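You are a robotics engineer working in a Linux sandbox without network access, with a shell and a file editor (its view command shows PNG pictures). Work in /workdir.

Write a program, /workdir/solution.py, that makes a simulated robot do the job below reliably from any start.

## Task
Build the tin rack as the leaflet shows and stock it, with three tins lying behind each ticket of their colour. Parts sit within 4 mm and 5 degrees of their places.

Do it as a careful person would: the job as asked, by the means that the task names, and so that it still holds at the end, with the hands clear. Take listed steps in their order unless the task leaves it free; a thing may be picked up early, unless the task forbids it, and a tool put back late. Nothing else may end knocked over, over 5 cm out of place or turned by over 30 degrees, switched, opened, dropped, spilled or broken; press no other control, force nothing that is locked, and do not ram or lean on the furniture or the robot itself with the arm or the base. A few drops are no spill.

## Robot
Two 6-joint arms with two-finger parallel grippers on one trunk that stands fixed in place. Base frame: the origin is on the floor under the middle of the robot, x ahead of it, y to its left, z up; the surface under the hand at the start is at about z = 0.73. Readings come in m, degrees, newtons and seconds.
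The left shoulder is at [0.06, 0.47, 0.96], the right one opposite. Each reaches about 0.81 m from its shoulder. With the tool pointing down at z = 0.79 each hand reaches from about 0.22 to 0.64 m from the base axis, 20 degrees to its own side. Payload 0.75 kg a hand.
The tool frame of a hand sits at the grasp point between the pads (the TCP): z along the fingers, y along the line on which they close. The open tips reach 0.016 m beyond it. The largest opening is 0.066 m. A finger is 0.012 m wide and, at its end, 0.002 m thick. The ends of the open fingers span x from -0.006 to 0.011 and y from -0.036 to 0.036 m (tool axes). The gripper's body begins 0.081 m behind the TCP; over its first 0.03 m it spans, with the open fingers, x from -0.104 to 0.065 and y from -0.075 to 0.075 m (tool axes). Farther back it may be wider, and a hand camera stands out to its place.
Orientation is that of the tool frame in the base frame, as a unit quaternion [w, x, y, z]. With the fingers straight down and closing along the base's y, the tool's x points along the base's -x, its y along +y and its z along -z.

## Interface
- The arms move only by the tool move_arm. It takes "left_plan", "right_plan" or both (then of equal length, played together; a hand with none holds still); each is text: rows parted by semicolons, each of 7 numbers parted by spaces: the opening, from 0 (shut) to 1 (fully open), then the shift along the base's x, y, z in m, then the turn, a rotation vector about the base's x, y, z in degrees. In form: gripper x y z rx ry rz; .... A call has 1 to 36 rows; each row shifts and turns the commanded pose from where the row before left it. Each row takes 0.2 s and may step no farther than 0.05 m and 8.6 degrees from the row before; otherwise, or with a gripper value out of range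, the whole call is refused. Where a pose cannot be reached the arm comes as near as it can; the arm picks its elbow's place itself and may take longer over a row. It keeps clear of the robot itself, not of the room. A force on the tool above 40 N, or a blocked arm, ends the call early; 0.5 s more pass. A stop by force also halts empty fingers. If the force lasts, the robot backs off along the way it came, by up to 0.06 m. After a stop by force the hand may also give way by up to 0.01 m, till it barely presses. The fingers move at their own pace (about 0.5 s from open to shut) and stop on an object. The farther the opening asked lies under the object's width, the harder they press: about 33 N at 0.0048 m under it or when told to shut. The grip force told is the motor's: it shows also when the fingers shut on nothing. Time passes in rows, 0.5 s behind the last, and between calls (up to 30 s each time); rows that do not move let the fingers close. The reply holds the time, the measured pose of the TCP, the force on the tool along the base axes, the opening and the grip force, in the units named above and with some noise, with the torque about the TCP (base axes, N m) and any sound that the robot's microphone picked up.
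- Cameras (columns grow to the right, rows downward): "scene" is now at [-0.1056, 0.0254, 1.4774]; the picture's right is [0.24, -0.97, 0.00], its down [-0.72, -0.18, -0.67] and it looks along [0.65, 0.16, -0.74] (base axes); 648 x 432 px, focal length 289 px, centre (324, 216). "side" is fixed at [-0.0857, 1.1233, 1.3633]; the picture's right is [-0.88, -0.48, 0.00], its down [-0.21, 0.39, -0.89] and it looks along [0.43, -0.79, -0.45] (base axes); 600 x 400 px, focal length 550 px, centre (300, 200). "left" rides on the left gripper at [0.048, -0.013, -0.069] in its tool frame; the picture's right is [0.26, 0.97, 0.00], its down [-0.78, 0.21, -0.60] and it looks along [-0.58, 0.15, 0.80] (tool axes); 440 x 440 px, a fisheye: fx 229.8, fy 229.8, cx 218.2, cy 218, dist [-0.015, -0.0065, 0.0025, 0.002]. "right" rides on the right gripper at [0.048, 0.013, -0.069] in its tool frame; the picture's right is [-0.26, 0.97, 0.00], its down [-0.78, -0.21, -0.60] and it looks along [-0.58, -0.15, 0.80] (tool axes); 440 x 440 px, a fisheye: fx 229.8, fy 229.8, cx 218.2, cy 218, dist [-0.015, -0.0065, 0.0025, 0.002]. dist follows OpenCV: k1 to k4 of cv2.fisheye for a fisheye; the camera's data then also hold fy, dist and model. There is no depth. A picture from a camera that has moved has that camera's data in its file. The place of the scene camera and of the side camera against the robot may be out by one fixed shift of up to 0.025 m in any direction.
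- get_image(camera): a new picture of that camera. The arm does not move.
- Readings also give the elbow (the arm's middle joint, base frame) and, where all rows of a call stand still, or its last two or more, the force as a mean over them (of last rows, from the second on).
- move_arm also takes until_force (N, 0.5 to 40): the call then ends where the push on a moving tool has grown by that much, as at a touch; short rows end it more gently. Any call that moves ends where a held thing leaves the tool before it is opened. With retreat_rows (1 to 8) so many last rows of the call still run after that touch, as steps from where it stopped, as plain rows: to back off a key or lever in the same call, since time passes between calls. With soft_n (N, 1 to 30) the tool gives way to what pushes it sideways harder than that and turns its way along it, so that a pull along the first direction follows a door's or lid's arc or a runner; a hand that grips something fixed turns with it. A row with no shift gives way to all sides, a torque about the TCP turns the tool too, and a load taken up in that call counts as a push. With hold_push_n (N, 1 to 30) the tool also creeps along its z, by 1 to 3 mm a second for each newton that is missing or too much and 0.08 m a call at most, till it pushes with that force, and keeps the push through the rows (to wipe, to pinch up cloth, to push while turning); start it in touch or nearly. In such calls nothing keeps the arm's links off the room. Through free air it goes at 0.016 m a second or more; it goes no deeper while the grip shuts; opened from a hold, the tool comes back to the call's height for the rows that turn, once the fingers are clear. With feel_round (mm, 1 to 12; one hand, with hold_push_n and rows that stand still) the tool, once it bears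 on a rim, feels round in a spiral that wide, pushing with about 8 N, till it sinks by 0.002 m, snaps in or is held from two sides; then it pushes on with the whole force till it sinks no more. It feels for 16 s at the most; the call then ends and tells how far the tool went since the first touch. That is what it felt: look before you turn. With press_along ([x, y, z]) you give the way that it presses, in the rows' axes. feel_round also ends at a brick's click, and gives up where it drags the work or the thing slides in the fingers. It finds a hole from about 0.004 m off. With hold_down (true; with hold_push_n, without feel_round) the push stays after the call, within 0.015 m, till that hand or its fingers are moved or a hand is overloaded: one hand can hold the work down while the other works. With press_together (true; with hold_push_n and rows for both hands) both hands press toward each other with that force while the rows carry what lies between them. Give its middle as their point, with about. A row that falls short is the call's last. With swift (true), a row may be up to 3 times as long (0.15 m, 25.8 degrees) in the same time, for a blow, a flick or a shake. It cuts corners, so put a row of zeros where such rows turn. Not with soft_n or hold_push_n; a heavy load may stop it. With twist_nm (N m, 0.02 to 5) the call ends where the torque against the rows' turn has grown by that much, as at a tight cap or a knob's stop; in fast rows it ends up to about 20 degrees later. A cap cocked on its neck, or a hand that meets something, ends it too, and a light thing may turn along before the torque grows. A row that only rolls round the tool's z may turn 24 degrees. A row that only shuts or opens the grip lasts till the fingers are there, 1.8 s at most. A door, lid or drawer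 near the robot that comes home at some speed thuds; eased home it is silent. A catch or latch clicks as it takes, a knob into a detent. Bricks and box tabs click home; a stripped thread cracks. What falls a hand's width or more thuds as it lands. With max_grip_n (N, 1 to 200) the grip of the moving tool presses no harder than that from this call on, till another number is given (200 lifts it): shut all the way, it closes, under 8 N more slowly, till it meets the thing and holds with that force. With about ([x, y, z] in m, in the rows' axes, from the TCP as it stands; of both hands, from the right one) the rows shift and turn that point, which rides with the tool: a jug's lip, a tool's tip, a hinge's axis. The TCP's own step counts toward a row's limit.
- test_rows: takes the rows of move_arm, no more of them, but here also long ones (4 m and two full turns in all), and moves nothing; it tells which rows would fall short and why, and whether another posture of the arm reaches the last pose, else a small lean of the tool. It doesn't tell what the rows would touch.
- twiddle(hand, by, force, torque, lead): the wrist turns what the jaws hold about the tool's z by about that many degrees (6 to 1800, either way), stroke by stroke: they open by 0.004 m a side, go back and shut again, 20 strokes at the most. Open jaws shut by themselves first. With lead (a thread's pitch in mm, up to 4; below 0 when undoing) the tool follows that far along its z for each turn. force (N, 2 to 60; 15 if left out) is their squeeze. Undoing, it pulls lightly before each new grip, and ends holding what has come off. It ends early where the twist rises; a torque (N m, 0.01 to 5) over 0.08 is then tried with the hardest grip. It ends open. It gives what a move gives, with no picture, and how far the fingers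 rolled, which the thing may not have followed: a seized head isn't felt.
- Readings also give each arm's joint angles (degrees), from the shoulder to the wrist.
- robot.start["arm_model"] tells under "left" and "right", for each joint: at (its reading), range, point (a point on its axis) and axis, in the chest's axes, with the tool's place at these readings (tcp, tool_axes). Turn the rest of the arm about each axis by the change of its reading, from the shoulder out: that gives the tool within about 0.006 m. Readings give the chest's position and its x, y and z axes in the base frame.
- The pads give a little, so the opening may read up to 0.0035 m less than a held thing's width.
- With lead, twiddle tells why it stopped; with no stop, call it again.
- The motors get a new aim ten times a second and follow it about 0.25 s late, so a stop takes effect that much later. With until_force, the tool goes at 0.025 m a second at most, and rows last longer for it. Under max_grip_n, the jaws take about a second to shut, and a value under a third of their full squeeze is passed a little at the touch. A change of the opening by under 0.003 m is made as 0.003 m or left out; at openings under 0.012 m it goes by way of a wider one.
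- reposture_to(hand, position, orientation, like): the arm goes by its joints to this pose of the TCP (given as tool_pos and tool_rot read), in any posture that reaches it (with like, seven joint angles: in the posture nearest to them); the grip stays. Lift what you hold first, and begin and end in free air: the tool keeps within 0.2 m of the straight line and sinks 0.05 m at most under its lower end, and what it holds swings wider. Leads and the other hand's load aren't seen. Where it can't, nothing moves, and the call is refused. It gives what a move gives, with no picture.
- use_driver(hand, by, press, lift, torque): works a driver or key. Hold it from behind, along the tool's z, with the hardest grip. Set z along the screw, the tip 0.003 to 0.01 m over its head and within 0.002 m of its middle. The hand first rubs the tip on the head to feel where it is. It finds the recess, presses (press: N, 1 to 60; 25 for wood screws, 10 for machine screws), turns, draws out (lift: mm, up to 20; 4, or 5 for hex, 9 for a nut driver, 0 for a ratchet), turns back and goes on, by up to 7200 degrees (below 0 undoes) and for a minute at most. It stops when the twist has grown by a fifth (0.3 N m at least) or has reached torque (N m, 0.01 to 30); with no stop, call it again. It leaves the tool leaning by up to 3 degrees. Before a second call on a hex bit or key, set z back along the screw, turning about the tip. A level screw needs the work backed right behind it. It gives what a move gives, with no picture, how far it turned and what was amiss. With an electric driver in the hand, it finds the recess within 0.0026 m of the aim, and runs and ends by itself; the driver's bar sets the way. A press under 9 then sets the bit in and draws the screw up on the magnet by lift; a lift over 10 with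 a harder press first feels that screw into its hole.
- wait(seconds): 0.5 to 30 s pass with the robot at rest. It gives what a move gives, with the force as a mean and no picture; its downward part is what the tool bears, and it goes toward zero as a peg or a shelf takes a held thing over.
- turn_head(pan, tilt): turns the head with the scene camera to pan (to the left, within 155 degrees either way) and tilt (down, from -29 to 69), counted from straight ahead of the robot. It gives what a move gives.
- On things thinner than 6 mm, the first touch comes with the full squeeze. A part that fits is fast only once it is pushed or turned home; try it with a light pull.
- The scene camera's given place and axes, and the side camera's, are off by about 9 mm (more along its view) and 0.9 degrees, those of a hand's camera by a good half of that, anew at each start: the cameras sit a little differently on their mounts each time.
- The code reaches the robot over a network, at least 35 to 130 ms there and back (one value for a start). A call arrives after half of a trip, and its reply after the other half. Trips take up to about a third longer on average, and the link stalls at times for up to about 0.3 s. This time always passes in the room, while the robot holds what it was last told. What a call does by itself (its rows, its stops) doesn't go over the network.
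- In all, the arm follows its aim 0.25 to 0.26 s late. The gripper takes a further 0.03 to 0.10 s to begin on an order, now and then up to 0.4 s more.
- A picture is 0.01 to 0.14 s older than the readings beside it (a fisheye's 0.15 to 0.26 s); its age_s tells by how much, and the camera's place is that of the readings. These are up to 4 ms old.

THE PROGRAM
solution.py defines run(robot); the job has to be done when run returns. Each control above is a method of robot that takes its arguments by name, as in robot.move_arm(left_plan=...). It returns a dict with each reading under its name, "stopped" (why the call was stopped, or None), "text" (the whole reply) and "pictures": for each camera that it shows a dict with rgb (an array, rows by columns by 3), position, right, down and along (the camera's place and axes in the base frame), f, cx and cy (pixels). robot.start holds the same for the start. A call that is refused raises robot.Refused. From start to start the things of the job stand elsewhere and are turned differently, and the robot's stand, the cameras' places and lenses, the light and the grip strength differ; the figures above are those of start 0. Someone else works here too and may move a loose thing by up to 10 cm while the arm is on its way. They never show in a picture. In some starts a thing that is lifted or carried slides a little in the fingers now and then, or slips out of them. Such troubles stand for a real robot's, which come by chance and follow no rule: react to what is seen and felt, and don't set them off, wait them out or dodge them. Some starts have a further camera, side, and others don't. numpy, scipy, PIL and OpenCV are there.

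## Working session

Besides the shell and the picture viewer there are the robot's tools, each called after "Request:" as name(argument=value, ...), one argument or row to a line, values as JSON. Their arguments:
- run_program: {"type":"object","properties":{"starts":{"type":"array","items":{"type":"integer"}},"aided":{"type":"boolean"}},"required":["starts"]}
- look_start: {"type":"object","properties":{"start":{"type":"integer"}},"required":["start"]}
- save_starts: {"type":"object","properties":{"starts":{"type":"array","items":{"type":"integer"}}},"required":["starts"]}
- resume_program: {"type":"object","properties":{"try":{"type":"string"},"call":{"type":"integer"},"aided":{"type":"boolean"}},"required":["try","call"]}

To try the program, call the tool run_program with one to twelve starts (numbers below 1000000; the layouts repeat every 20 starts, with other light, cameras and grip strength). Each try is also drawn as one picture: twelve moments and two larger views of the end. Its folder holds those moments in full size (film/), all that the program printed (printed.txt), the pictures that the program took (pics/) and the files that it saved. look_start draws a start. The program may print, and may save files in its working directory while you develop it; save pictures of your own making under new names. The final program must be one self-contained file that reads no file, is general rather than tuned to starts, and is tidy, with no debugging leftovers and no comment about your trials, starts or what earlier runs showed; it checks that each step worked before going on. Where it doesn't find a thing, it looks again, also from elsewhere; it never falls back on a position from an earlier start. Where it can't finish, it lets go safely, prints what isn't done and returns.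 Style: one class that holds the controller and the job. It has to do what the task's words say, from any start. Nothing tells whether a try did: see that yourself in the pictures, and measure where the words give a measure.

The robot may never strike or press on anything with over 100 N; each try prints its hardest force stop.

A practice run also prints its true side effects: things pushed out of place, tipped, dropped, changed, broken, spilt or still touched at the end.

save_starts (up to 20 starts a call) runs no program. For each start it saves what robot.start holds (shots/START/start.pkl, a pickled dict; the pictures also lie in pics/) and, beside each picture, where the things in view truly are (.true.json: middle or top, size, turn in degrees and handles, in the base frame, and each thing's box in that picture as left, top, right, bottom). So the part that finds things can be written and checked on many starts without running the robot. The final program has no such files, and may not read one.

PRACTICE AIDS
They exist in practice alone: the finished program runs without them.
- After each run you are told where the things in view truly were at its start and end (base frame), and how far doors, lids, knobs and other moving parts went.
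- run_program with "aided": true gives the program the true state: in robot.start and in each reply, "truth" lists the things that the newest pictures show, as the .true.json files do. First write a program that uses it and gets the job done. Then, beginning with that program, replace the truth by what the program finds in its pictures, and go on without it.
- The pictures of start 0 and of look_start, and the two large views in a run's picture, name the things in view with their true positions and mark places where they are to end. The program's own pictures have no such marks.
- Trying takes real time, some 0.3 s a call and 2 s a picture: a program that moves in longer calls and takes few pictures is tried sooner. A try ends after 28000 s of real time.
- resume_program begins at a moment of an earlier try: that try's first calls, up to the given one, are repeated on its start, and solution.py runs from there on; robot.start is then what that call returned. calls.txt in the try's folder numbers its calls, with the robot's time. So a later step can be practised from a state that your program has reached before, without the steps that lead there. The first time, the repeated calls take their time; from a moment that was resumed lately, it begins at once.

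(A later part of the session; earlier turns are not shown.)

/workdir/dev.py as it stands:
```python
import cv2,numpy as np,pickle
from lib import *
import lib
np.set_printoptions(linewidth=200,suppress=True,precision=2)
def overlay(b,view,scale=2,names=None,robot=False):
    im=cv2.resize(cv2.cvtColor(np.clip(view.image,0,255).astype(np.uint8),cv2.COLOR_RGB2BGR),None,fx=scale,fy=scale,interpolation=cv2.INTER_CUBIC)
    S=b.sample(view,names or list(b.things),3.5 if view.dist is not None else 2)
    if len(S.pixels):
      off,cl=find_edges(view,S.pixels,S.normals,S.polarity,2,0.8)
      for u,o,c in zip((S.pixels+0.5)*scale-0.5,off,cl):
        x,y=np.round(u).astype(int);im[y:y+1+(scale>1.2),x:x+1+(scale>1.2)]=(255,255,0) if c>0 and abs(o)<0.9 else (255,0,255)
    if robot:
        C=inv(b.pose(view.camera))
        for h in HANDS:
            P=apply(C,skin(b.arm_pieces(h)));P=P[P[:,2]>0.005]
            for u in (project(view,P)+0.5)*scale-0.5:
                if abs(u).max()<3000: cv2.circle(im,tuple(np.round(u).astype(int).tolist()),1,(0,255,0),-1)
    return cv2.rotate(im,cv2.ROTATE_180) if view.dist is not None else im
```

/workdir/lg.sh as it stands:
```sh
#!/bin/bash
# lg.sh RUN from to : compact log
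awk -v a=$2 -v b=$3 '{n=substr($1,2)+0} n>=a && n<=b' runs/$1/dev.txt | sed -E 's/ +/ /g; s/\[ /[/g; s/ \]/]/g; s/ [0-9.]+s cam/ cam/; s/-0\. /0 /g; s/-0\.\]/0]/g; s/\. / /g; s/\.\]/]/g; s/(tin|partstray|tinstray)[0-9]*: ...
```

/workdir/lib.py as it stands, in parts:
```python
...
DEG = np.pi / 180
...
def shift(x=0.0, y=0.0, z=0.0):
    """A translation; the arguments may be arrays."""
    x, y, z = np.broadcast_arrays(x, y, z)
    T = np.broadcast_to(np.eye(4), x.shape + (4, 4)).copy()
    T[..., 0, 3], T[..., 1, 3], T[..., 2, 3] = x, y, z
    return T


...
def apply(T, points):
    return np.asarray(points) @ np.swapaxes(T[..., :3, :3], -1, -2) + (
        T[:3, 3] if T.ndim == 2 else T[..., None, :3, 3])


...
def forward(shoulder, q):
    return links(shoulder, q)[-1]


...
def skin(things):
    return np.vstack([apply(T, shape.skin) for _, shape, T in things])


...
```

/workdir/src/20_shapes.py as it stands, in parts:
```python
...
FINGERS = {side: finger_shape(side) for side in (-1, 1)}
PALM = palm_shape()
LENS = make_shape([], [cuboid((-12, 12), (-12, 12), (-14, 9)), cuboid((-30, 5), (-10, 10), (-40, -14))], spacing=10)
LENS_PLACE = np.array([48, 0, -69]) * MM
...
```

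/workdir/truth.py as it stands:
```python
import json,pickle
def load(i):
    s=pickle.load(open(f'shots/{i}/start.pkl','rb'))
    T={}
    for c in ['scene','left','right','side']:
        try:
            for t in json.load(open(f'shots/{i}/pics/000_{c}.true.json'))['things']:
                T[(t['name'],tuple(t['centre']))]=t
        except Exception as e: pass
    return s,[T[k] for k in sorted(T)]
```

```bash
cd /workdir && ./lg.sh 011_start27 136 147 260; echo; ./lg.sh 011_start10 308 325 260; echo; ./lg.sh 011_start4 378 392 260; cat show.py
```

```text
[136 305] l touch [495 -46 802] err [0 0.1 0] [0 0.1 0.1] F [-1.8 4.2 0] gap 5.1 
[138 308] l move [477 -45 850] err [-0.3 0 0.1] [0.1 0 -0.2] F [8.4 -13.3 -3.6] gap 15.1 
[139 308] look right cam [0.1 0 -0.3][0 0 0] base:152/0.86 divider8:117/0.92 divider 8[0.5 0.7 0][0.2 -0.2 -0.5] off [-0.4 -0.1 -0.5][0.2 -0.2 -0.5]
[140 308] look left cam [-0.2 -0.5 -0.1][0.1 -0.1 0] base:147/0.83 divider8:65/0.88 divider 8[0 -0.3 0.1][0.1 0.2 0.4] off [-0.4 -0.4 -0.4][0.3 0 -0.1]
[140 308] DONE divider 8 [-0.4 -0.4 -0.4][0.3 0 -0.1] 49s
[140 308] MARK bring divider 9 to y=121
[140 308] TAKE left divider 9 u-5.0 y0.0 z47.7 p30.0 roll 5
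[141 314] l move [669 313 856] err [1.3 0.4 1.9] [-0.2 0.1 0.2] F [-16.8 -0.7 -0.5] gap 22.1 
[142 314] look left cam [-2 0.2 0.3][-0.1 0.1 -0.4] divider9:91/0.95 divider 9[0 0.1 0][-0.1 0 -0.1] base[0.3 0 0][0 0 -0.1] 
[143 316] l move [674 299 806] err [2.9 -0.1 4] [0 -1 -0.1] F [1 0 1.7] gap 22.1 
[144 317] took gap 5.3 force 26 u-4.7 y0.0 z50.2 p30.2
[145 319] l touch [672 298 838] err [0.7 -0.7 -11.1] [0.2 0.5 0] F [5.9 0.1 -4.4] gap 5.1 FAILED 
[146 319] look left cam [-0.3 0.2 0.8][0 -0.1 -0.1] base:28/0.71 divider9:67/0.97 divider 9[1.7 -0.9 -1.3][-0.8 -0.6 -0.3] base[2.8 -4 0][0 0 1.5] 
[146 319] PLACE left divider 9 u-5.8 y0.1 z51.6 p29.6
[147 325] r move [360 -522 1020] err [-0.5 -1.9 0] [-0.2 -0.1 0.1] F [5.8 -0.2 1.8] gap 65.6 
[147 325] PLACE left divider 9 u-5.8 y0.1 z51.6 p29.6
[147 325] PLACE left divider 9 u-5.8 y0.1 z51.6 p29.6
[147 325] PLACE left divider 9 u-5.8 y0.1 z51.6 p29.6
[147 325] PLACE left divider 9 u-5.8 y0.1 z51.6 p29.6
[147 325] PLACE left divider 9 u-5.8 y0.1 z51.6 p29.6
[147 325] PLACE left divider 9 u-5.8 y0.1 z51.6 p29.6
[147 325] PLACE left divider 9 u-5.8 y0.1 z51.6 p29.6
[147 325] PLACE left divider 9 u-5.8 y0.1 z51.6 p29.6
[147 325] PLACE left divider 9 u-5.8 y0.1 z51.6 p29.6
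[147 325] PLACE left divider 9 u-5.8 y0.1 z51.6 p29.6
[147 325] PLACE left divider 9 u-5.8 y0.1 z51.6 p29.6
[147 325] PLACE left divider 9 u-5.8 y0.1 z51.6 p29.6
[147 325] PLACE left divider 9 u-5.8 y0.1 z51.6 p29.6
[147 325] PLACE left divider 9 u-5.8 y0.1 z51.6 p29.6
[147 325] NOT DONE divider 9 [118.3 189.1 35.8][3.1 -3.5 -87.9] 17s
[147 325] GAVE UP the divider would not go into its place

[308 613] r move [378 -298 818] err [2.1 0.5 0.8] [0.2 0 -0.1] F [5.7 1.5 -4.6] gap 65.9 
[309 613] look right cam [0 0.1 0][-0.1 -0.2 -0.1] base:37/0.86 tin16:116/0.97 
[310 615] r move [375 -286 765] err [-0.6 -0.1 -1.6] [0 0.2 -0.1] F [-3.4 -1 4.4] gap 65.9 
[311 617] took gap 53.1 force 26 u-0.9 y0.0 z-3.8 p-30.1
[312 618] r touch [376 -285 793] err [0.2 -0.1 -1] [0 0 -0.3] F [4.5 0.9 -7.2] gap 53.1 
[313 618] look right cam [0.2 0.1 0][0 -0.1 -0.1] tin 16[-1.1 0.1 -0.1][0 0.3 0.1] 
[313 618] PLACE right tin 16 u0.3 y-0.0 z-3.7 p-29.8
[314 622] TEXT stopped in row 7 (right hand): the held thing left the tool; the commanded pose is now the measured one []
[315 623] r move [447 -184 880] err [-11.9 -286.4 1.4] [-14.9 3.1 23.4] F [1 0.8 -0.8] gap 0.0 FAILED off [12.7 -287 62.5][-15.1 2.7 24.1]
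[315 623] LOST tin 16
[316 624] r move [446 -184 921] err [-1.2 -0.6 1.4] [0 0.1 0.3] F [2.2 0.9 -3.9] gap 0.0 
[316 624] MARK search tin 16
[317 629] r move [400 -228 975] err [0 -0.8 0.4] [0.2 0 -0.1] F [6 3.9 -0.1] gap 65.9 
[318 629] look right cam [0.3 -0.1 -0.2][0.1 0 0.1] base:71/0.94 
[318 629] best fit 18.6 [407.4 -228.5 762][0.5 0.7 -89.7]
[319 637] r move [421 -319 922] err [1.3 0.2 -0.7] [0 -0.2 0] F [0.2 1 2.2] gap 65.9 
[320 637] look right cam [-0.4 0.6 0.1][0 0 -0.1] 
[320 637] best fit -4.1 [443.2 112 792.5][0 0 -96]
[321 645] r move [344 -314 930] err [0.9 -0.5 1.2] [0.1 -0.2 0.2] F [5.6 1.5 -0.1] gap 65.9 
[322 645] look right cam [0.3 0.1 -0.3][0.1 0 0.1] 
[322 645] best fit 0.0 [443.2 112 792.5][0 0 -96]
[323 654] r move [382 -369 912] err [-0.3 0.6 0.7] [-0.1 0 0.1] F [-5.2 1.2 -0.1] gap 65.9 
[324 654] look right cam [0.2 0.6 0.2][0 0.1 0] 
[324 654] best fit -3.4 [443.2 112 792.5][0 0 -96]
[325 663] l move [420 154 928] err [2 0.5 0.5] [-0.1 0.3 -0.2] F [4.6 -6.4 -0.3] gap 65.9 

[378 811] look right cam [-0.3 0.7 -1][-0.1 -0.1 0] tin19:142/0.90 
[379 813] r move [505 -260 768] err [0.2 -0.9 -0.7] [0.1 -0.1 -0.1] F [0.9 -0.1 2.6] gap 66.0 
[380 815] took gap 53.4 force 20 u0.8 y0.0 z-2.9 p-15.0
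[381 816] r touch [503 -261 797] err [-0.6 -0.4 -0.7] [0 0.1 0] F [1.5 0 -6.3] gap 53.4 
[382 816] look right cam [0 0.1 -0.3][0 0 0] tin 19[-0.2 0 -0.5][0 0.3 0.1] 
[382 816] PLACE right tin 19 u1.0 y-0.0 z-2.4 p-14.7
[383 819] TEXT stopped in row 5 (right hand): the held thing left the tool; the commanded pose is now the measured one []
[384 820] r move [514 -188 869] err [14.6 -148.8 -11.4] [-0.9 6.4 1.6] F [-2.2 -1.1 -3.5] gap 0.0 FAILED off [17.7 -147.8 64.5][-1 7.1 1.9]
[384 820] LOST tin 19
[385 822] r move [515 -187 910] err [1.3 0.3 0.8] [-0.1 -0.1 -0.2] F [1.7 -0.1 -4.1] gap 0.0 
[385 822] MARK search tin 19
[386 826] r move [472 -205 931] err [1.3 -0.6 1.4] [0 0 -0.3] F [7 6 0.3] gap 66.0 
[387 826] look right cam [0.1 0.2 -0.2][-0.1 0 0.1] base:66/0.71 tinstray:50/0.34 
[387 826] best fit 21.8 [504.6 -249.3 760][0.8 -1.9 -90.8]
[388 835] r move [502 -342 923] err [-2 -0.4 2] [-0.3 0.4 0] F [2.8 0.7 -1.5] gap 66.0 
[389 835] look right cam [-0.2 0.1 -0.3][-0.2 0 0] 
[389 835] best fit 2.8 [505 -251 763][-0.5 -0.1 -91.4]
[389 835] FOUND tin 19 moved [-9.1 -67.9 -102.1][0.5 -0.6 -1] at [504.7 -249 760.7][2.4 -3.1 -90.8]
[389 835] TAKE right tin 19 u0.0 y0.0 z-2.0 p-15.0 roll 0
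[390 846] r move [504 -261 823] err [1.1 0.3 0.8] [-0.2 -0.1 -0.2] F [-4.9 -2.1 2.3] gap 66.0 
[391 846] look right cam [-0.2 -0.2 -0.6][-0.1 0 0] tin 19[-0.1 0.1 0][1.8 0.1 0.1] 
[392 849] r move [503 -256 767] err [-0.7 -1.8 -0.4] [-0.2 0 0] F [-6.8 -3 3.2] gap 66.0 
"""show.py RUN out.png scale call...  : overlays of looks (suffix b = state before)"""
import sys,glob
from dev import *
from truth import load
def builder(state):
    b=RackBuilder.__new__(Dev)
    Dev.restore(b,state);b.out=sys.stdout;b.robot=SimpleNamespace(n=0)
    return b
def get(run,call):
    d=pickle.load(open('runs/%s/look_%d.pkl'%(run,call),'rb'));return d,make_view(d['picture'],d['camera'])
def tile(ims,cols):
    h=max(i.shape[0] for i in ims);w=max(i.shape[1] for i in ims)
    ims=[np.pad(i,((0,h-i.shape[0]),(0,w-i.shape[1]),(0,0))) for i in ims]
    ims+=[np.zeros_like(ims[0])]*(-len(ims)%cols)
    return np.vstack([np.hstack(ims[i:i+cols]) for i in range(0,len(ims),cols)])
if __name__=='__main__':
    run,scale=sys.argv[1],float(sys.argv[2]);ims=[]
    for c in sys.argv[3:]:
        raw=c.endswith('r');rob=c.endswith('g')
        d,v=get(run,int(c.rstrip('brg')));b=builder(d['before' if c.endswith('b') else 'after'])
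        if raw:
            im=cv2.resize(cv2.cvtColor(d['picture']['rgb'],cv2.COLOR_RGB2BGR),None,fx=scale,fy=scale,interpolation=cv2.INTER_CUBIC)
            if v.dist is not None: im=cv2.rotate(im,cv2.ROTATE_180)
        else: im=overlay(b,v,scale,robot=rob)
        im=np.ascontiguousarray(im);cv2.putText(im,c+' '+d['camera'][0],(3,18),0,0.6,(255,255,255),2);ims.append(im)
    cv2.imwrite('v/s.png',tile(ims,max(1,min(len(ims),int(1800/ims[0].shape[1])))))
```

```bash
cd /workdir && export OMP_NUM_THREADS=1 OPENBLAS_NUM_THREADS=1 && python - <<'E'
from show import *
M=pickle.load(open('runs/011_start27/moves.pkl','rb'))
for m in M:
    if 140<m['call']<147: print(m['call'],m['hand'],'q0',m['q0']/DEG,'goal',m['path'][-1]/DEG,'cmd',m['cmd']/DEG,'q',m['q']/DEG)
M=pickle.load(open('runs/011_start13/moves.pkl','rb'))
for m in M:
    if 452<m['call']<468: print(m['call'],m['hand'],'q0',m['q0']/DEG,'goal',m['path'][-1]/DEG,'cmd',m['cmd']/DEG,'q',m['q']/DEG, forward(m['shoulder'],m['path'][-1])[:3,3]*1e3)
d=pickle.load(open('runs/011_start27/look_146.pkl','rb'))
print(d['after']['arms']['left'].error/DEG)
import pickle
s=pickle.load(open('shots/0/start.pkl','rb'));print(s['arm_model']['left']['range'])
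E
grep -E "^ *(14[3-7])" runs/011_start27/calls.txt | cut -c1-700
```

```text
141 left q0 [-58.51  55.82  50.29  40.58  56.94 101.18] goal [ -2.83  62.89  29.78 -35.27  83.38  88.32] cmd [ -2.6   62.26  28.82 -35.67  83.21  87.96] q [ -2.73  63.54  28.21 -35.41  84.16  87.59]
143 left q0 [ -2.73  63.54  28.21 -35.41  84.16  87.59] goal [ -4.16  70.89  23.75 -34.99  81.12  88.01] cmd [ -4.4   70.21  22.81 -35.37  80.95  88.32] q [ -4.17  71.    22.79 -34.95  81.09  88.17]
145 left q0 [ -4.14  69.97  25.2  -35.3   80.32  88.7 ] goal [ -4.14  68.66  19.21 -34.71  86.64  85.02] cmd [ -4.14  67.87  18.35 -34.76  86.67  84.71] q [ -4.24  71.57  15.4  -34.53  87.71  84.17]
453 right q0 [  5.96   8.78 133.95  19.98  46.7   83.7 ] goal [ 16.88 -32.6  146.56  -1.24  52.41  -4.17] cmd [ 17.14 -33.32 146.4   -1.34  52.47  -4.47] q [ 16.98 -32.82 146.51  -1.36  52.6   -4.57] [ 262.07 -412.35  928.98]
455 right q0 [ 16.98 -32.82 146.51  -1.36  52.6   -4.57] goal [ -24.16  -15.57  139.73   28.24   64.04 -115.11] cmd [ -24.41  -15.78  138.96   28.53   64.17 -115.39] q [ -24.06  -15.65  139.65   28.15   63.99 -114.99] [ 285.53 -478.12  916.48]
458 right q0 [ -24.06  -15.65  139.65   28.15   63.99 -114.99] goal [ 69.18 -19.28 143.93 -33.01  64.17 117.44] cmd [ 69.42 -20.   143.82 -33.3   64.31 117.81] q [ 68.95 -19.4  143.7  -32.92  64.32 117.21] [ 219.15 -327.08  918.73]
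461 right q0 [ 68.95 -19.4  143.7  -32.92  64.32 117.21] goal [ -51.72  -39.39  164.83   41.1    63.23 -114.31] cmd [ -51.98  -39.74  164.72   41.44   63.16 -114.57] q [ -49.26  -38.98  164.17   39.76   63.02 -109.69] [ 211.36 -472.7   894.17]
463 right q0 [ -49.26  -38.98  164.17   39.76   63.02 -109.69] goal [118.46 -50.51 161.73 -35.15  88.6  125.49] cmd [118.73 -50.75 161.64 -35.49  88.78 125.88] q [-16.71 -45.71 158.91  23.2   76.36 -55.7 ] [ 145.91 -387.42  934.35]
464 right q0 [-16.71 -45.71 158.91  23.2   76.36 -55.7 ] goal [ -72.02  -43.13  159.15   32.82   81.46 -122.09] cmd [ -72.34  -43.21  159.13   33.21   81.69 -122.42] q [-17.09 -32.41 155.63  20.98  77.42 -63.78] [ 180.98 -496.16  926.01]
465 right q0 [-17.09 -32.41 155.63  20.98  77.42 -63.78] goal [ -95.94  -17.6   161.26   30.45   78.33 -154.5 ] cmd [ -96.31  -17.79  161.37   30.8    78.69 -154.87] q [-17.09 -32.33 155.6   20.92  77.43 -63.78] [ 155.24 -512.53  889.8 ]
466 right q0 [-17.09 -32.33 155.6   20.92  77.43 -63.78] goal [ 11.6  -53.26 160.2    2.74  46.77 -10.41] cmd [ 11.88 -53.84 160.12   2.64  46.6  -10.02] q [-15.76 -31.63 155.28  20.79  77.47 -62.9 ] [ 226.09 -428.9   921.06]
467 right q0 [-15.76 -31.63 155.28  20.79  77.47 -62.9 ] goal [ 49.16 -47.23 158.28 -26.52  53.11  61.52] cmd [ 49.51 -47.9  158.28 -26.87  52.92  62.01] q [-15.6  -31.6  155.21  20.75  77.49 -62.77] [ 219.29 -394.88  923.41]
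[-2.55  0.67 -0.62  5.04 -2.7   1.65]
[[-175.0, 175.0], [-104.0, 70.0], [0.0, 0.0], [2.0, 178.0], [-175.0, 175.0], [-105.0, 126.0], [-175.0, 175.0]]
143 316.1 s move_arm
144 317.1 s move_arm
145 318.8 s move_arm
146 318.9 s get_image
147 324.6 s move_arm
```

```bash
cd /workdir && export OMP_NUM_THREADS=1 OPENBLAS_NUM_THREADS=1 && cat > a_keep.py <<'E'
from show import *
P=skin([('',PALM,np.eye(4)),('',LENS,shift(*LENS_PLACE)),('',FINGERS[1],shift(y=0.033)),('',FINGERS[-1],shift(y=-0.033))])
rows=[]
for f in sorted(glob.glob('runs/01[01]_start*/moves.pkl')):
    for m in pickle.load(open(f,'rb')):
        if f.startswith('runs/011_start13') and m['call']>462: continue
        g=m['path'][-1];bad=abs(g-m['q']).max()/DEG
        T=forward(m['shoulder'],m['path']);pts=apply(T,P)
        low=pts[...,2]<1.02
        d=np.where(low,np.hypot(*(pts-m['shoulder'])[...,:2].transpose(2,0,1)),9).min()
        rows.append((d*1e3,m['path'][:,2].max()/DEG,np.where(low,pts[...,0],9).min()*1e3,bad,f[5:16],m['call'],m['held']))
rows.sort()
for r in rows[:25]: print('d %.0f elbow %.0f xmin %.0f bad %.1f'%r[:4],*r[4:])
print()
for r in sorted(rows,key=lambda r:r[2])[:15]: print('d %.0f elbow %.0f xmin %.0f bad %.1f'%r[:4],*r[4:])
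print()
for r in sorted(rows,key=lambda r:-r[3])[:25]: print('d %.0f elbow %.0f xmin %.0f bad %.1f'%r[:4],*r[4:])
print(len(rows))
E
python a_keep.py; ./lg.sh 011_start13 489 520 200 | head -50
```

```text
d 44 elbow 165 xmin 97 bad 4.6 011_start13 461 None
d 81 elbow 166 xmin 83 bad 1.8 011_start35 418 None
d 87 elbow 166 xmin 83 bad 0.3 011_start35 420 None
d 102 elbow 161 xmin 117 bad 0.3 011_start0/ 309 None
d 102 elbow 161 xmin 117 bad 0.4 011_start0/ 307 None
d 122 elbow 144 xmin 120 bad 0.2 011_start13 458 None
d 130 elbow 147 xmin 184 bad 0.1 011_start13 455 None
d 132 elbow 147 xmin 184 bad 0.4 011_start13 453 None
d 154 elbow 144 xmin 195 bad 0.3 011_start35 317 None
d 155 elbow 144 xmin 196 bad 0.2 011_start35 315 None
d 164 elbow 138 xmin 223 bad 0.4 011_start10 372 None
d 167 elbow 144 xmin 223 bad 1.3 011_start3/ 377 tin 14
d 167 elbow 138 xmin 223 bad 0.6 011_start10 374 None
d 168 elbow 138 xmin 226 bad 0.3 011_start4/ 516 None
d 169 elbow 137 xmin 228 bad 0.2 011_start35 129 None
d 170 elbow 151 xmin 230 bad 0.3 011_start35 247 None
d 171 elbow 138 xmin 227 bad 0.5 011_start4/ 518 None
d 172 elbow 137 xmin 227 bad 0.2 011_start35 131 None
d 173 elbow 150 xmin 232 bad 0.6 011_start35 236 None
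d 174 elbow 143 xmin 143 bad 0.5 011_start3/ 370 None
d 174 elbow 143 xmin 227 bad 0.6 011_start3/ 372 None
d 175 elbow 142 xmin 144 bad 0.1 010_start3/ 324 None
d 176 elbow 143 xmin 229 bad 0.5 010_start3/ 326 None
d 176 elbow 134 xmin 7 bad 0.5 010_start1/ 209 None
d 177 elbow 142 xmin 233 bad 0.7 010_start10 42 None

d 407 elbow 79 xmin 4 bad 0.1 010_start1/ 355 None
d 363 elbow 108 xmin 6 bad 0.2 010_start1/ 337 None
d 176 elbow 134 xmin 7 bad 0.5 010_start1/ 209 None
d 439 elbow 83 xmin 10 bad 1.2 010_start6/ 73 None
d 399 elbow 92 xmin 13 bad 0.7 011_start10 325 None
d 343 elbow 113 xmin 14 bad 0.6 011_start10 297 None
d 361 elbow 101 xmin 20 bad 0.3 010_start1/ 301 None
d 368 elbow 109 xmin 22 bad 0.3 010_start1/ 283 None
d 416 elbow 81 xmin 24 bad 0.8 010_start1/ 227 None
d 343 elbow 102 xmin 31 bad 0.2 010_start10 250 None
d 236 elbow 136 xmin 31 bad 0.5 011_start11 460 None
d 344 elbow 102 xmin 32 bad 0.6 011_start10 219 None
d 343 elbow 102 xmin 35 bad 0.6 011_start10 200 None
d 359 elbow 108 xmin 39 bad 0.4 010_start9/ 399 None
d 313 elbow 119 xmin 40 bad 0.6 010_start1/ 365 None

d 270 elbow 126 xmin 300 bad 61.0 011_start10 315 tin 16
d 406 elbow 89 xmin 404 bad 22.7 011_start4/ 384 tin 19
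d 44 elbow 165 xmin 97 bad 4.6 011_start13 461 None
d 536 elbow 25 xmin 589 bad 3.8 011_start27 145 divider 9
d 326 elbow 115 xmin 157 bad 2.5 011_start6/ 223 ticket 5
d 285 elbow 118 xmin 186 bad 1.9 010_start1/ 69 None
d 299 elbow 109 xmin 124 bad 1.9 011_start4/ 185 None
d 278 elbow 127 xmin 286 bad 1.9 011_start6/ 421 None
d 537 elbow 40 xmin 588 bad 1.9 011_start35 363 None
d 81 elbow 166 xmin 83 bad 1.8 011_start35 418 None
d 435 elbow 83 xmin 446 bad 1.8 011_start36 529 tin 19
d 369 elbow 97 xmin 373 bad 1.8 011_start13 399 tin 19
d 523 elbow 45 xmin 495 bad 1.8 010_start9/ 39 None
d 218 elbow 131 xmin 201 bad 1.8 011_start35 319 None
d 243 elbow 132 xmin 228 bad 1.8 011_start3/ 464 tin 13
d 514 elbow 65 xmin 357 bad 1.7 011_start36 16 None
d 533 elbow 42 xmin 288 bad 1.7 010_start10 52 ramp 2
d 349 elbow 114 xmin 230 bad 1.6 011_start3/ 165 None
d 467 elbow 70 xmin 416 bad 1.6 010_start10 168 divider 10
d 356 elbow 92 xmin 314 bad 1.6 010_start3/ 32 None
d 511 elbow 50 xmin 319 bad 1.6 011_start27 141 None
d 493 elbow 49 xmin 60 bad 1.6 010_start6/ 68 None
d 344 elbow 121 xmin 393 bad 1.6 011_start35 93 None
d 377 elbow 94 xmin 376 bad 1.5 011_start6/ 361 tin 18
d 403 elbow 110 xmin 235 bad 1.5 011_start6/ 382 None
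4126
[489 1018] r move [158 -419 909] err [-75.6 -34.6 -11.5] [19.5 29.6 43] F [0.6 -0.6 0.8] gap 66.1 FAILED 
[490 1019] r move [158 -419 909] err [-97.9 22.3 -6.8] [10.8 31.9 3.8] F [-0.7 -0.3 -0.1] gap 66.1 FAILED 
[491 1019] r move [158 -419 909] err [-54.6 9.8 -49.5] [16.1 31.3 24.1] F [-0.4 -0.2 0.4] gap 66.1 FAILED 
[492 1020] r move [158 -419 909] err [-46.5 -34.5 -52.2] [19.2 29.8 43.6] F [-0.5 -0.3 0.3] gap 66.1 FAILED 
[493 1021] r move [158 -419 909] err [-73.8 43 -46.2] [11 31.4 4.2] F [-0.1 -0.9 0.1] gap 66.1 FAILED 
[494 1022] r move [158 -419 909] err [-105 -12.4 22.6] [15.3 31.4 23] F [0.2 -0.6 -0.4] gap 66.1 FAILED 
[495 1023] r move [158 -419 909] err [-98.6 -35.5 21.3] [19.5 29.3 42.5] F [-0.7 -0.4 -0.8] gap 66.1 FAILED 
[496 1024] r move [158 -419 909] err [-116.7 5.5 24.9] [10.5 32.2 3.5] F [-0.7 0.4 -0.1] gap 66.1 FAILED 
[497 1024] r move [158 -419 909] err [-153.6 -27.4 -28.1] [28 11.3 18.2] F [-1 0 -0.4] gap 66.1 FAILED 
[498 1025] r move [158 -419 909] err [-149 -30.1 -28.1] [29.4 6.9 37.9] F [-0.6 -0.8 0.8] gap 66.1 FAILED 
[499 1026] r move [158 -419 909] err [-158.9 -26.4 -28] [26.1 15.4 -1.6] F [0.1 -0.1 -0.2] gap 66.1 FAILED 
[500 1027] r move [158 -419 909] err [-143.3 -22.8 -76.9] [28.2 11.3 18.6] F [-0.3 0.4 0] gap 66.1 FAILED 
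[501 1028] r move [158 -419 909] err [-138.1 -29.5 -77] [29.5 7 38.2] F [-1.6 -0.6 0.3] gap 66.1 FAILED 
[502 1029] r move [158 -419 909] err [-150.4 -18.5 -76.8] [26.3 15.3 -1.2] F [-1 -0.8 0.1] gap 66.1 FAILED 
[503 1030] r move [158 -419 909] err [-161.8 -31.1 11.1] [27.8 11.3 17.8] F [-0.8 0.5 -0.5] gap 66.1 FAILED 
[504 1030] r move [158 -419 909] err [-157.7 -30.7 11] [29.3 6.9 37.5] F [0.2 -0.5 0.3] gap 66.1 FAILED 
[505 1031] r move [158 -419 909] err [-165.6 -32.9 11.1] [25.8 15.4 -1.9] F [0 -0.3 0.5] gap 66.1 FAILED 
[506 1032] r move [158 -419 909] err [-66.5 42.7 19] [1.6 39.9 6.6] F [-0.3 -1 -0.4] gap 66.1 FAILED 
[507 1033] r move [158 -419 909] err [0 -41.3 -21.4] [12.3 40.7 45.9] F [-0.6 -0.8 -0.3] gap 66.1 FAILED 
[508 1034] r move [156 -420 907] err [-37.6 66.7 -14.9] [1.5 40.5 8.1] F [-2.6 1.3 -1.6] gap 66.1 FAILED 
[509 1035] r move [156 -420 908] err [-209.2 96.4 -115.3] [32.1 4.3 47.7] F [-3.6 2.7 -1.8] gap 66.1 FAILED 
[510 1035] r move [156 -420 908] err [-141.6 50.6 -1.7] [-2.3 35.1 -28.7] F [-2.1 1.4 -1.8] gap 66.1 FAILED 
[511 1036] r move [156 -420 908] err [-110.7 40.8 -2.2] [4.1 35.2 -9.3] F [-2.7 1.2 -1.2] gap 66.1 FAILED 
[512 1037] r move [156 -420 908] err [-174.4 49.4 -1.2] [-8.7 34.3 -48] F [-1.2 1.8 -1.3] gap 66.1 FAILED 
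[513 1038] r move [156 -420 908] err [-132.8 82.1 -39.5] [-2.2 34.8 -28.4] F [-3.1 2 -2] gap 66.1 FAILED 
[514 1039] r move [156 -420 908] err [-91.3 67.7 -39.9] [4.2 34.8 -9] F [-3 2.4 -1.2] gap 66.1 FAILED 
[515 1040] r move [156 -420 908] err [-177 81.7 -39.2] [-8.7 34 -47.6] F [-2 2.3 -1.4] gap 66.1 FAILED 
[516 1040] r move [156 -420 908] err [-148 24.9 29.2] [-2.4 35.3 -28.8] F [-2.2 1.7 -0.8] gap 66.1 FAILED 
[517 1041] r move [157 -420 908] err [-125.4 18.6 28.6] [3.9 35.5 -9.4] F [-1.7 2 -1.3] gap 66.1 FAILED 
[518 1042] r move [157 -420 908] err [-171.7 23.2 29.6] [-8.8 34.4 -48.1] F [-2.5 1.1 -0.4] gap 66.1 FAILED 
[519 1043] r move [157 -420 908] err [-130.4 78.7 22.7] [-13.2 40 -25.2] F [-2.3 1 -0.5] gap 66.1 FAILED 
[520 1044] r move [157 -420 908] err [-88.9 63.4 22.6] [-5.8 41.6 -6.2] F [-1.1 2.3 -1.1] gap 66.1 FAILED 
```

View /workdir/start0/pics/000_side.png

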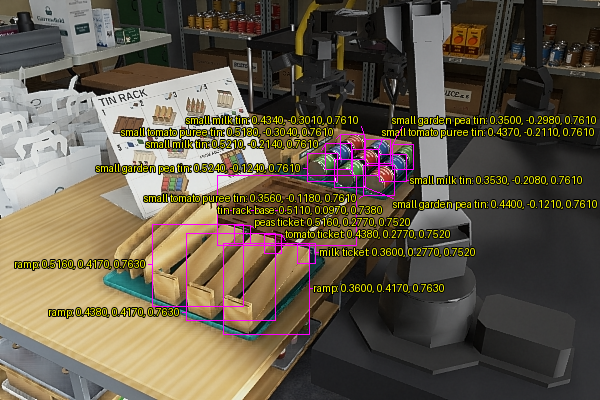

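```bash
cd /workdir && export OMP_NUM_THREADS=1 OPENBLAS_NUM_THREADS=1 && ls runs/011_start13/ | grep -E "_(4[5-9][0-9])\." ; python - <<'E'
from show import *
for c in (462,477):
    try:
        d=pickle.load(open('runs/011_start13/look_%d.pkl'%c,'rb'));print(d['after']['reply']['text']);print(list(d['after']['reply']))
    except Exception as e: print(e)
d=pickle.load(open('runs/011_start27/look_146.pkl','rb'));print(d['after']['reply']['text'])
E
sed -n 458,470p runs/011_start13/calls.txt; ./lg.sh 011_start13 459 466 200; ./lg.sh 011_start13 475 479 200
```

```text
look_450.pkl
look_452.pkl
look_454.pkl
look_456.pkl
look_459.pkl
look_477.pkl
state_450.pkl
state_452.pkl
[Errno 2] No such file or directory: 'runs/011_start13/look_462.pkl'
t: 999.0
left_tool_pos: [0.2599, -0.1991, 0.8941]
left_tool_rot: [0.335, 0.558, 0.718, -0.246]
left_contact_force: [3.1, -7.4, -1.2]
left_ft_torque: [0.05, -0.04, -0.02]
left_finger_gap: 0.0661
left_finger_force: 0.0
left_joint angles: [73.1, 47.7, 0.0, 60.3, 1.9, 22.9, -4.1]
left_elbow: [0.136, 0.2189, 1.118]
right_tool_pos: [0.1554, -0.4247, 0.9055]
right_tool_rot: [-0.034, -0.322, 0.915, 0.241]
right_contact_force: [-1.6, -0.3, -0.3]
right_ft_torque: [-0.07, -0.12, 0.08]
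right_finger_gap: 0.0661
right_finger_force: 0.0
right_joint angles: [-15.6, -31.5, 0.0, 155.0, 20.7, 77.5, -62.8]
right_elbow: [-0.042, -0.4409, 1.247]
left joints allow a turn about the tool's z of: [170.0, -180.0]
chest position: [-0.0, -0.0001, 0.9598]
chest axes: [[1.0, 0.0, 0.0], [0.0, 1.0, 0.0], [0.0, 0.0, 1.0]]
head pan, tilt: [4.8, 58.9]
['stopped', 'text', 't', 'left_tool_pos', 'left_tool_rot', 'left_contact_force', 'left_ft_torque', 'left_finger_gap', 'left_finger_force', 'left_joint angles', 'left_elbow', 'right_tool_pos', 'right_tool_rot', 'right_contact_force', 'right_ft_torque', 'right_finger_gap', 'right_finger_force', 'right_joint angles', 'right_elbow', "left joints allow a turn about the tool's z of", 'chest position', 'chest axes', 'head pan, tilt']
t: 318.8
left_tool_pos: [0.6696, 0.3115, 0.8501]
left_tool_rot: [0.225, 0.666, 0.683, -0.199]
left_contact_force: [5.9, 0.1, -4.4]
left_ft_torque: [-0.12, -0.08, 0.04]
left_finger_gap: 0.0051
left_finger_force: 26.2
left_joint angles: [4.2, 71.6, 0.0, 15.4, 34.5, 87.7, -84.2]
left_elbow: [0.3629, 0.448, 0.998]
right_tool_pos: [0.5733, -0.1164, 0.8949]
right_tool_rot: [-0.199, 0.754, -0.588, -0.217]
right_contact_force: [-5.5, -2.7, 0.3]
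right_ft_torque: [-0.04, 0.01, -0.08]
right_finger_gap: 0.0656
right_finger_force: 0.0
right_joint angles: [24.5, 57.3, 0.0, 35.0, 33.5, 79.6, -83.4]
right_elbow: [0.3189, -0.352, 1.072]
left joints allow a turn about the tool's z of: [90.0, -250.0]
chest position: [-0.0001, 0.0001, 0.9601]
chest axes: [[1.0, 0.0, 0.0], [0.0, 1.0, 0.0], [0.0, 0.0, 1.0]]
head pan, tilt: [9.6, 47.3]
458 969.8 s move_arm
459 969.9 s get_image
460 981.2 s move_arm
461 982.0 s move_arm
462 984.5 s move_arm
463 985.2 s move_arm
464 986.3 s move_arm
465 987.1 s move_arm
466 988.0 s move_arm
467 988.8 s move_arm
468 989.7 s move_arm
469 990.5 s move_arm
470 991.4 s move_arm
[459 970] look right cam [0.7 -0.3 -0.1][0.1 0.1 -0.1] 
[459 970] best fit 16.1 [301.3 -387.5 757][-2 -1.7 -94.1]
[461 982] r move [215 -469 898] err [-1 2.4 -0.3] [0.9 2.4 -0.6] F [3.7 -1.5 -0.4] gap 66.1 FAILED 
[463 985] r move [156 -413 915] err [8.8 -31.3 -22.8] [9.9 31.9 37.4] F [-1 -1.2 1.9] gap 66.1 FAILED 
[464 986] r move [156 -421 908] err [-26.4 70 -21.2] [1.8 38.3 6.8] F [-3.3 1.2 -1.7] gap 66.1 FAILED 
[465 987] r move [156 -421 908] err [-0.7 86.2 14.9] [-7.6 47 9.2] F [-3 0.4 -1.3] gap 66.1 FAILED 
[466 988] r move [156 -419 908] err [-71.7 4.1 -16.3] [15.5 32.3 24.1] F [-4.3 -0.6 -1.9] gap 66.1 FAILED 
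[475 996] r move [157 -419 909] err [-208.2 97 -114.3] [31.2 3 47] F [-1.4 -0.4 -1.3] gap 66.1 FAILED 
[476 999] l move [261 -201 897] err [-0.3 0.1 3.7] [-0.1 0.1 -0.1] F [3.1 -7.4 -1.2] gap 66.1 
[477 999] look left cam [-0.2 -0.7 0][0.1 0.2 -0.1] 
[477 999] best fit 0.0 [518.4 10.3 802.1][0 0 -92.6]
[478 1008] l move [360 520 1020] err [-0.2 0.1 -0.3] [0.1 -0.2 0.1] F [7.9 1.6 2.2] gap 66.1 
[479 1009] r move [157 -419 909] err [-117.5 -14.7 -23] [21.9 21.5 20.8] F [-0.3 -0.5 0.2] gap 66.1 FAILED 
```

```bash
cd /workdir && export OMP_NUM_THREADS=1 OPENBLAS_NUM_THREADS=1 && ./lg.sh 011_start4 458 476 200; python showm.py 1.3 011_start10:318 011_start10:320 011_start4:460 011_start4:462 011_start4:464 011_start13:454; cat showm.py
```

```text
[458 966] look right cam [0.3 -0.2 0.2][0 0.1 0] tin 18[0.4 -0.6 -0.3][0 0 -0.5] off [-20.4 -2.1 -27.3][0.2 30 0.1]
[458 966] DONE tin 18 [-0.4 -2.1 0.3][0.2 0 0.1] 37s
[458 966] MARK bring tin 13 to y=-81
[458 966] TAKE right tin 13 u0.0 y0.0 z-2.0 p-15.0f roll 0
[459 976] r move [346 -261 824] err [-0.8 0.5 0.7] [-0.2 0.1 -0.4] F [4.2 3.4 -3.6] gap 66.0 
[460 976] look right cam [-0.1 0.1 0.6][-0.1 -0.1 0.2] base:62/0.74 tin 13[0 -0.1 0][0 0 0] 
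[460 976] MISSED gap 66.0 force 0 
[460 976] MARK search tin 13
[461 980] r move [309 -291 929] err [0.3 -0.2 0.1] [-0.1 -0.1 0.1] F [6.2 3 -0.9] gap 66.0 
[462 980] look right cam [0.6 0.7 -0.9][0.2 -0.2 0] 
[462 980] best fit 16.9 [338.3 -250.8 759.5][0.8 0.8 -90]
[463 987] r move [355 -341 920] err [-1.3 1.2 -0.3] [-0.1 0 0] F [-4.2 0.6 -1.1] gap 66.0 
[464 987] look right cam [-0.5 -0.4 0.3][-0.2 0 0] 
[464 987] best fit -1.5 [534.2 -33.8 802.1][-0.1 0 -91.8]
[465 994] r move [359 -286 930] err [0.3 -0.6 1] [-0.1 -0.1 -0.2] F [0 -0.1 -4.3] gap 66.0 
[466 994] look right cam [-0.6 0.4 -0.6][0.2 -0.1 0] 
[466 994] best fit 27.0 [336.7 -251.4 760.1][0.7 -0.4 -90.5]
[467 1002] r move [355 -342 919] err [-0.6 -0.7 -1.6] [-0.1 0.1 -0.2] F [0.8 1.3 2.3] gap 66.0 
[468 1002] look right cam [-0.7 0 0.5][-0.1 -0.1 -0.1] 
[468 1002] best fit -1.7 [534.2 -33.8 802.1][-0.1 0 -91.8]
[469 1010] l move [360 519 1020] err [-0.6 -1.2 0.4] [0.2 -0.2 -0.1] F [6.8 1 2.9] gap 66.0 
[470 1014] r move [509 -75 929] err [-0.4 0.1 0.1] [-0.1 0.2 0.3] F [-9.8 -9.4 -1.5] gap 66.0 
[471 1014] look right cam [-0.1 -0.6 0.1][0.1 0.1 0.1] base:58/0.76 
[471 1014] best fit 0.0 [337.4 -251.9 761.2][0 0 -90.8]
[472 1021] r move [558 -124 910] err [-0.7 -1.5 -0.8] [-0.1 0.1 -0.1] F [-9.3 -3.3 0] gap 66.0 
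[473 1021] look right cam [-0.2 0.3 -0.3][-0.1 0 -0.1] base:103/0.73 
[473 1021] best fit 0.0 [337.4 -251.9 761.2][0 0 -90.8]
[474 1028] r move [322 -362 932] err [-1 0.1 3.3] [-0.1 -0.1 -0.3] F [4.3 1.8 -0.7] gap 66.0 
[475 1028] look right cam [-0.5 0.3 -0.6][0 0.2 0.2] 
[475 1028] best fit 7.1 [335.1 -252.1 760.4][0.1 0.1 -90.6]
[476 1036] r move [353 -342 921] err [-1 -0.1 -0.8] [-0.2 0.1 0] F [-6.3 0.6 0] gap 66.0 
"""showm.py scale RUN:call[b|r|g|n] ... : overlays from several runs; n = replay with the present code"""
from show import *
scale=float(sys.argv[1]);ims=[]
for a in sys.argv[2:]:
    run,c=a.split(':');d,v=get(run,int(c.rstrip('brgn')));b=builder(d['before' if c[-1] in 'bn' else 'after'])
    if c[-1]=='n': RackBuilder.study(b,v,d['single']);print(a,{n:v.matches[n] for n in d['single']})
    if c[-1]=='r':
        im=cv2.resize(cv2.cvtColor(d['picture']['rgb'],cv2.COLOR_RGB2BGR),None,fx=scale,fy=scale,interpolation=cv2.INTER_CUBIC)
        if v.dist is not None: im=cv2.rotate(im,cv2.ROTATE_180)
    else: im=overlay(b,v,scale,robot=c[-1]=='g')
    im=np.ascontiguousarray(im);cv2.putText(im,a[4:]+' '+d['camera'][0],(3,18),0,0.6,(255,255,255),2);ims.append(im)
cv2.imwrite('v/s.png',tile(ims,max(1,min(len(ims),int(1800/ims[0].shape[1])))))
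```

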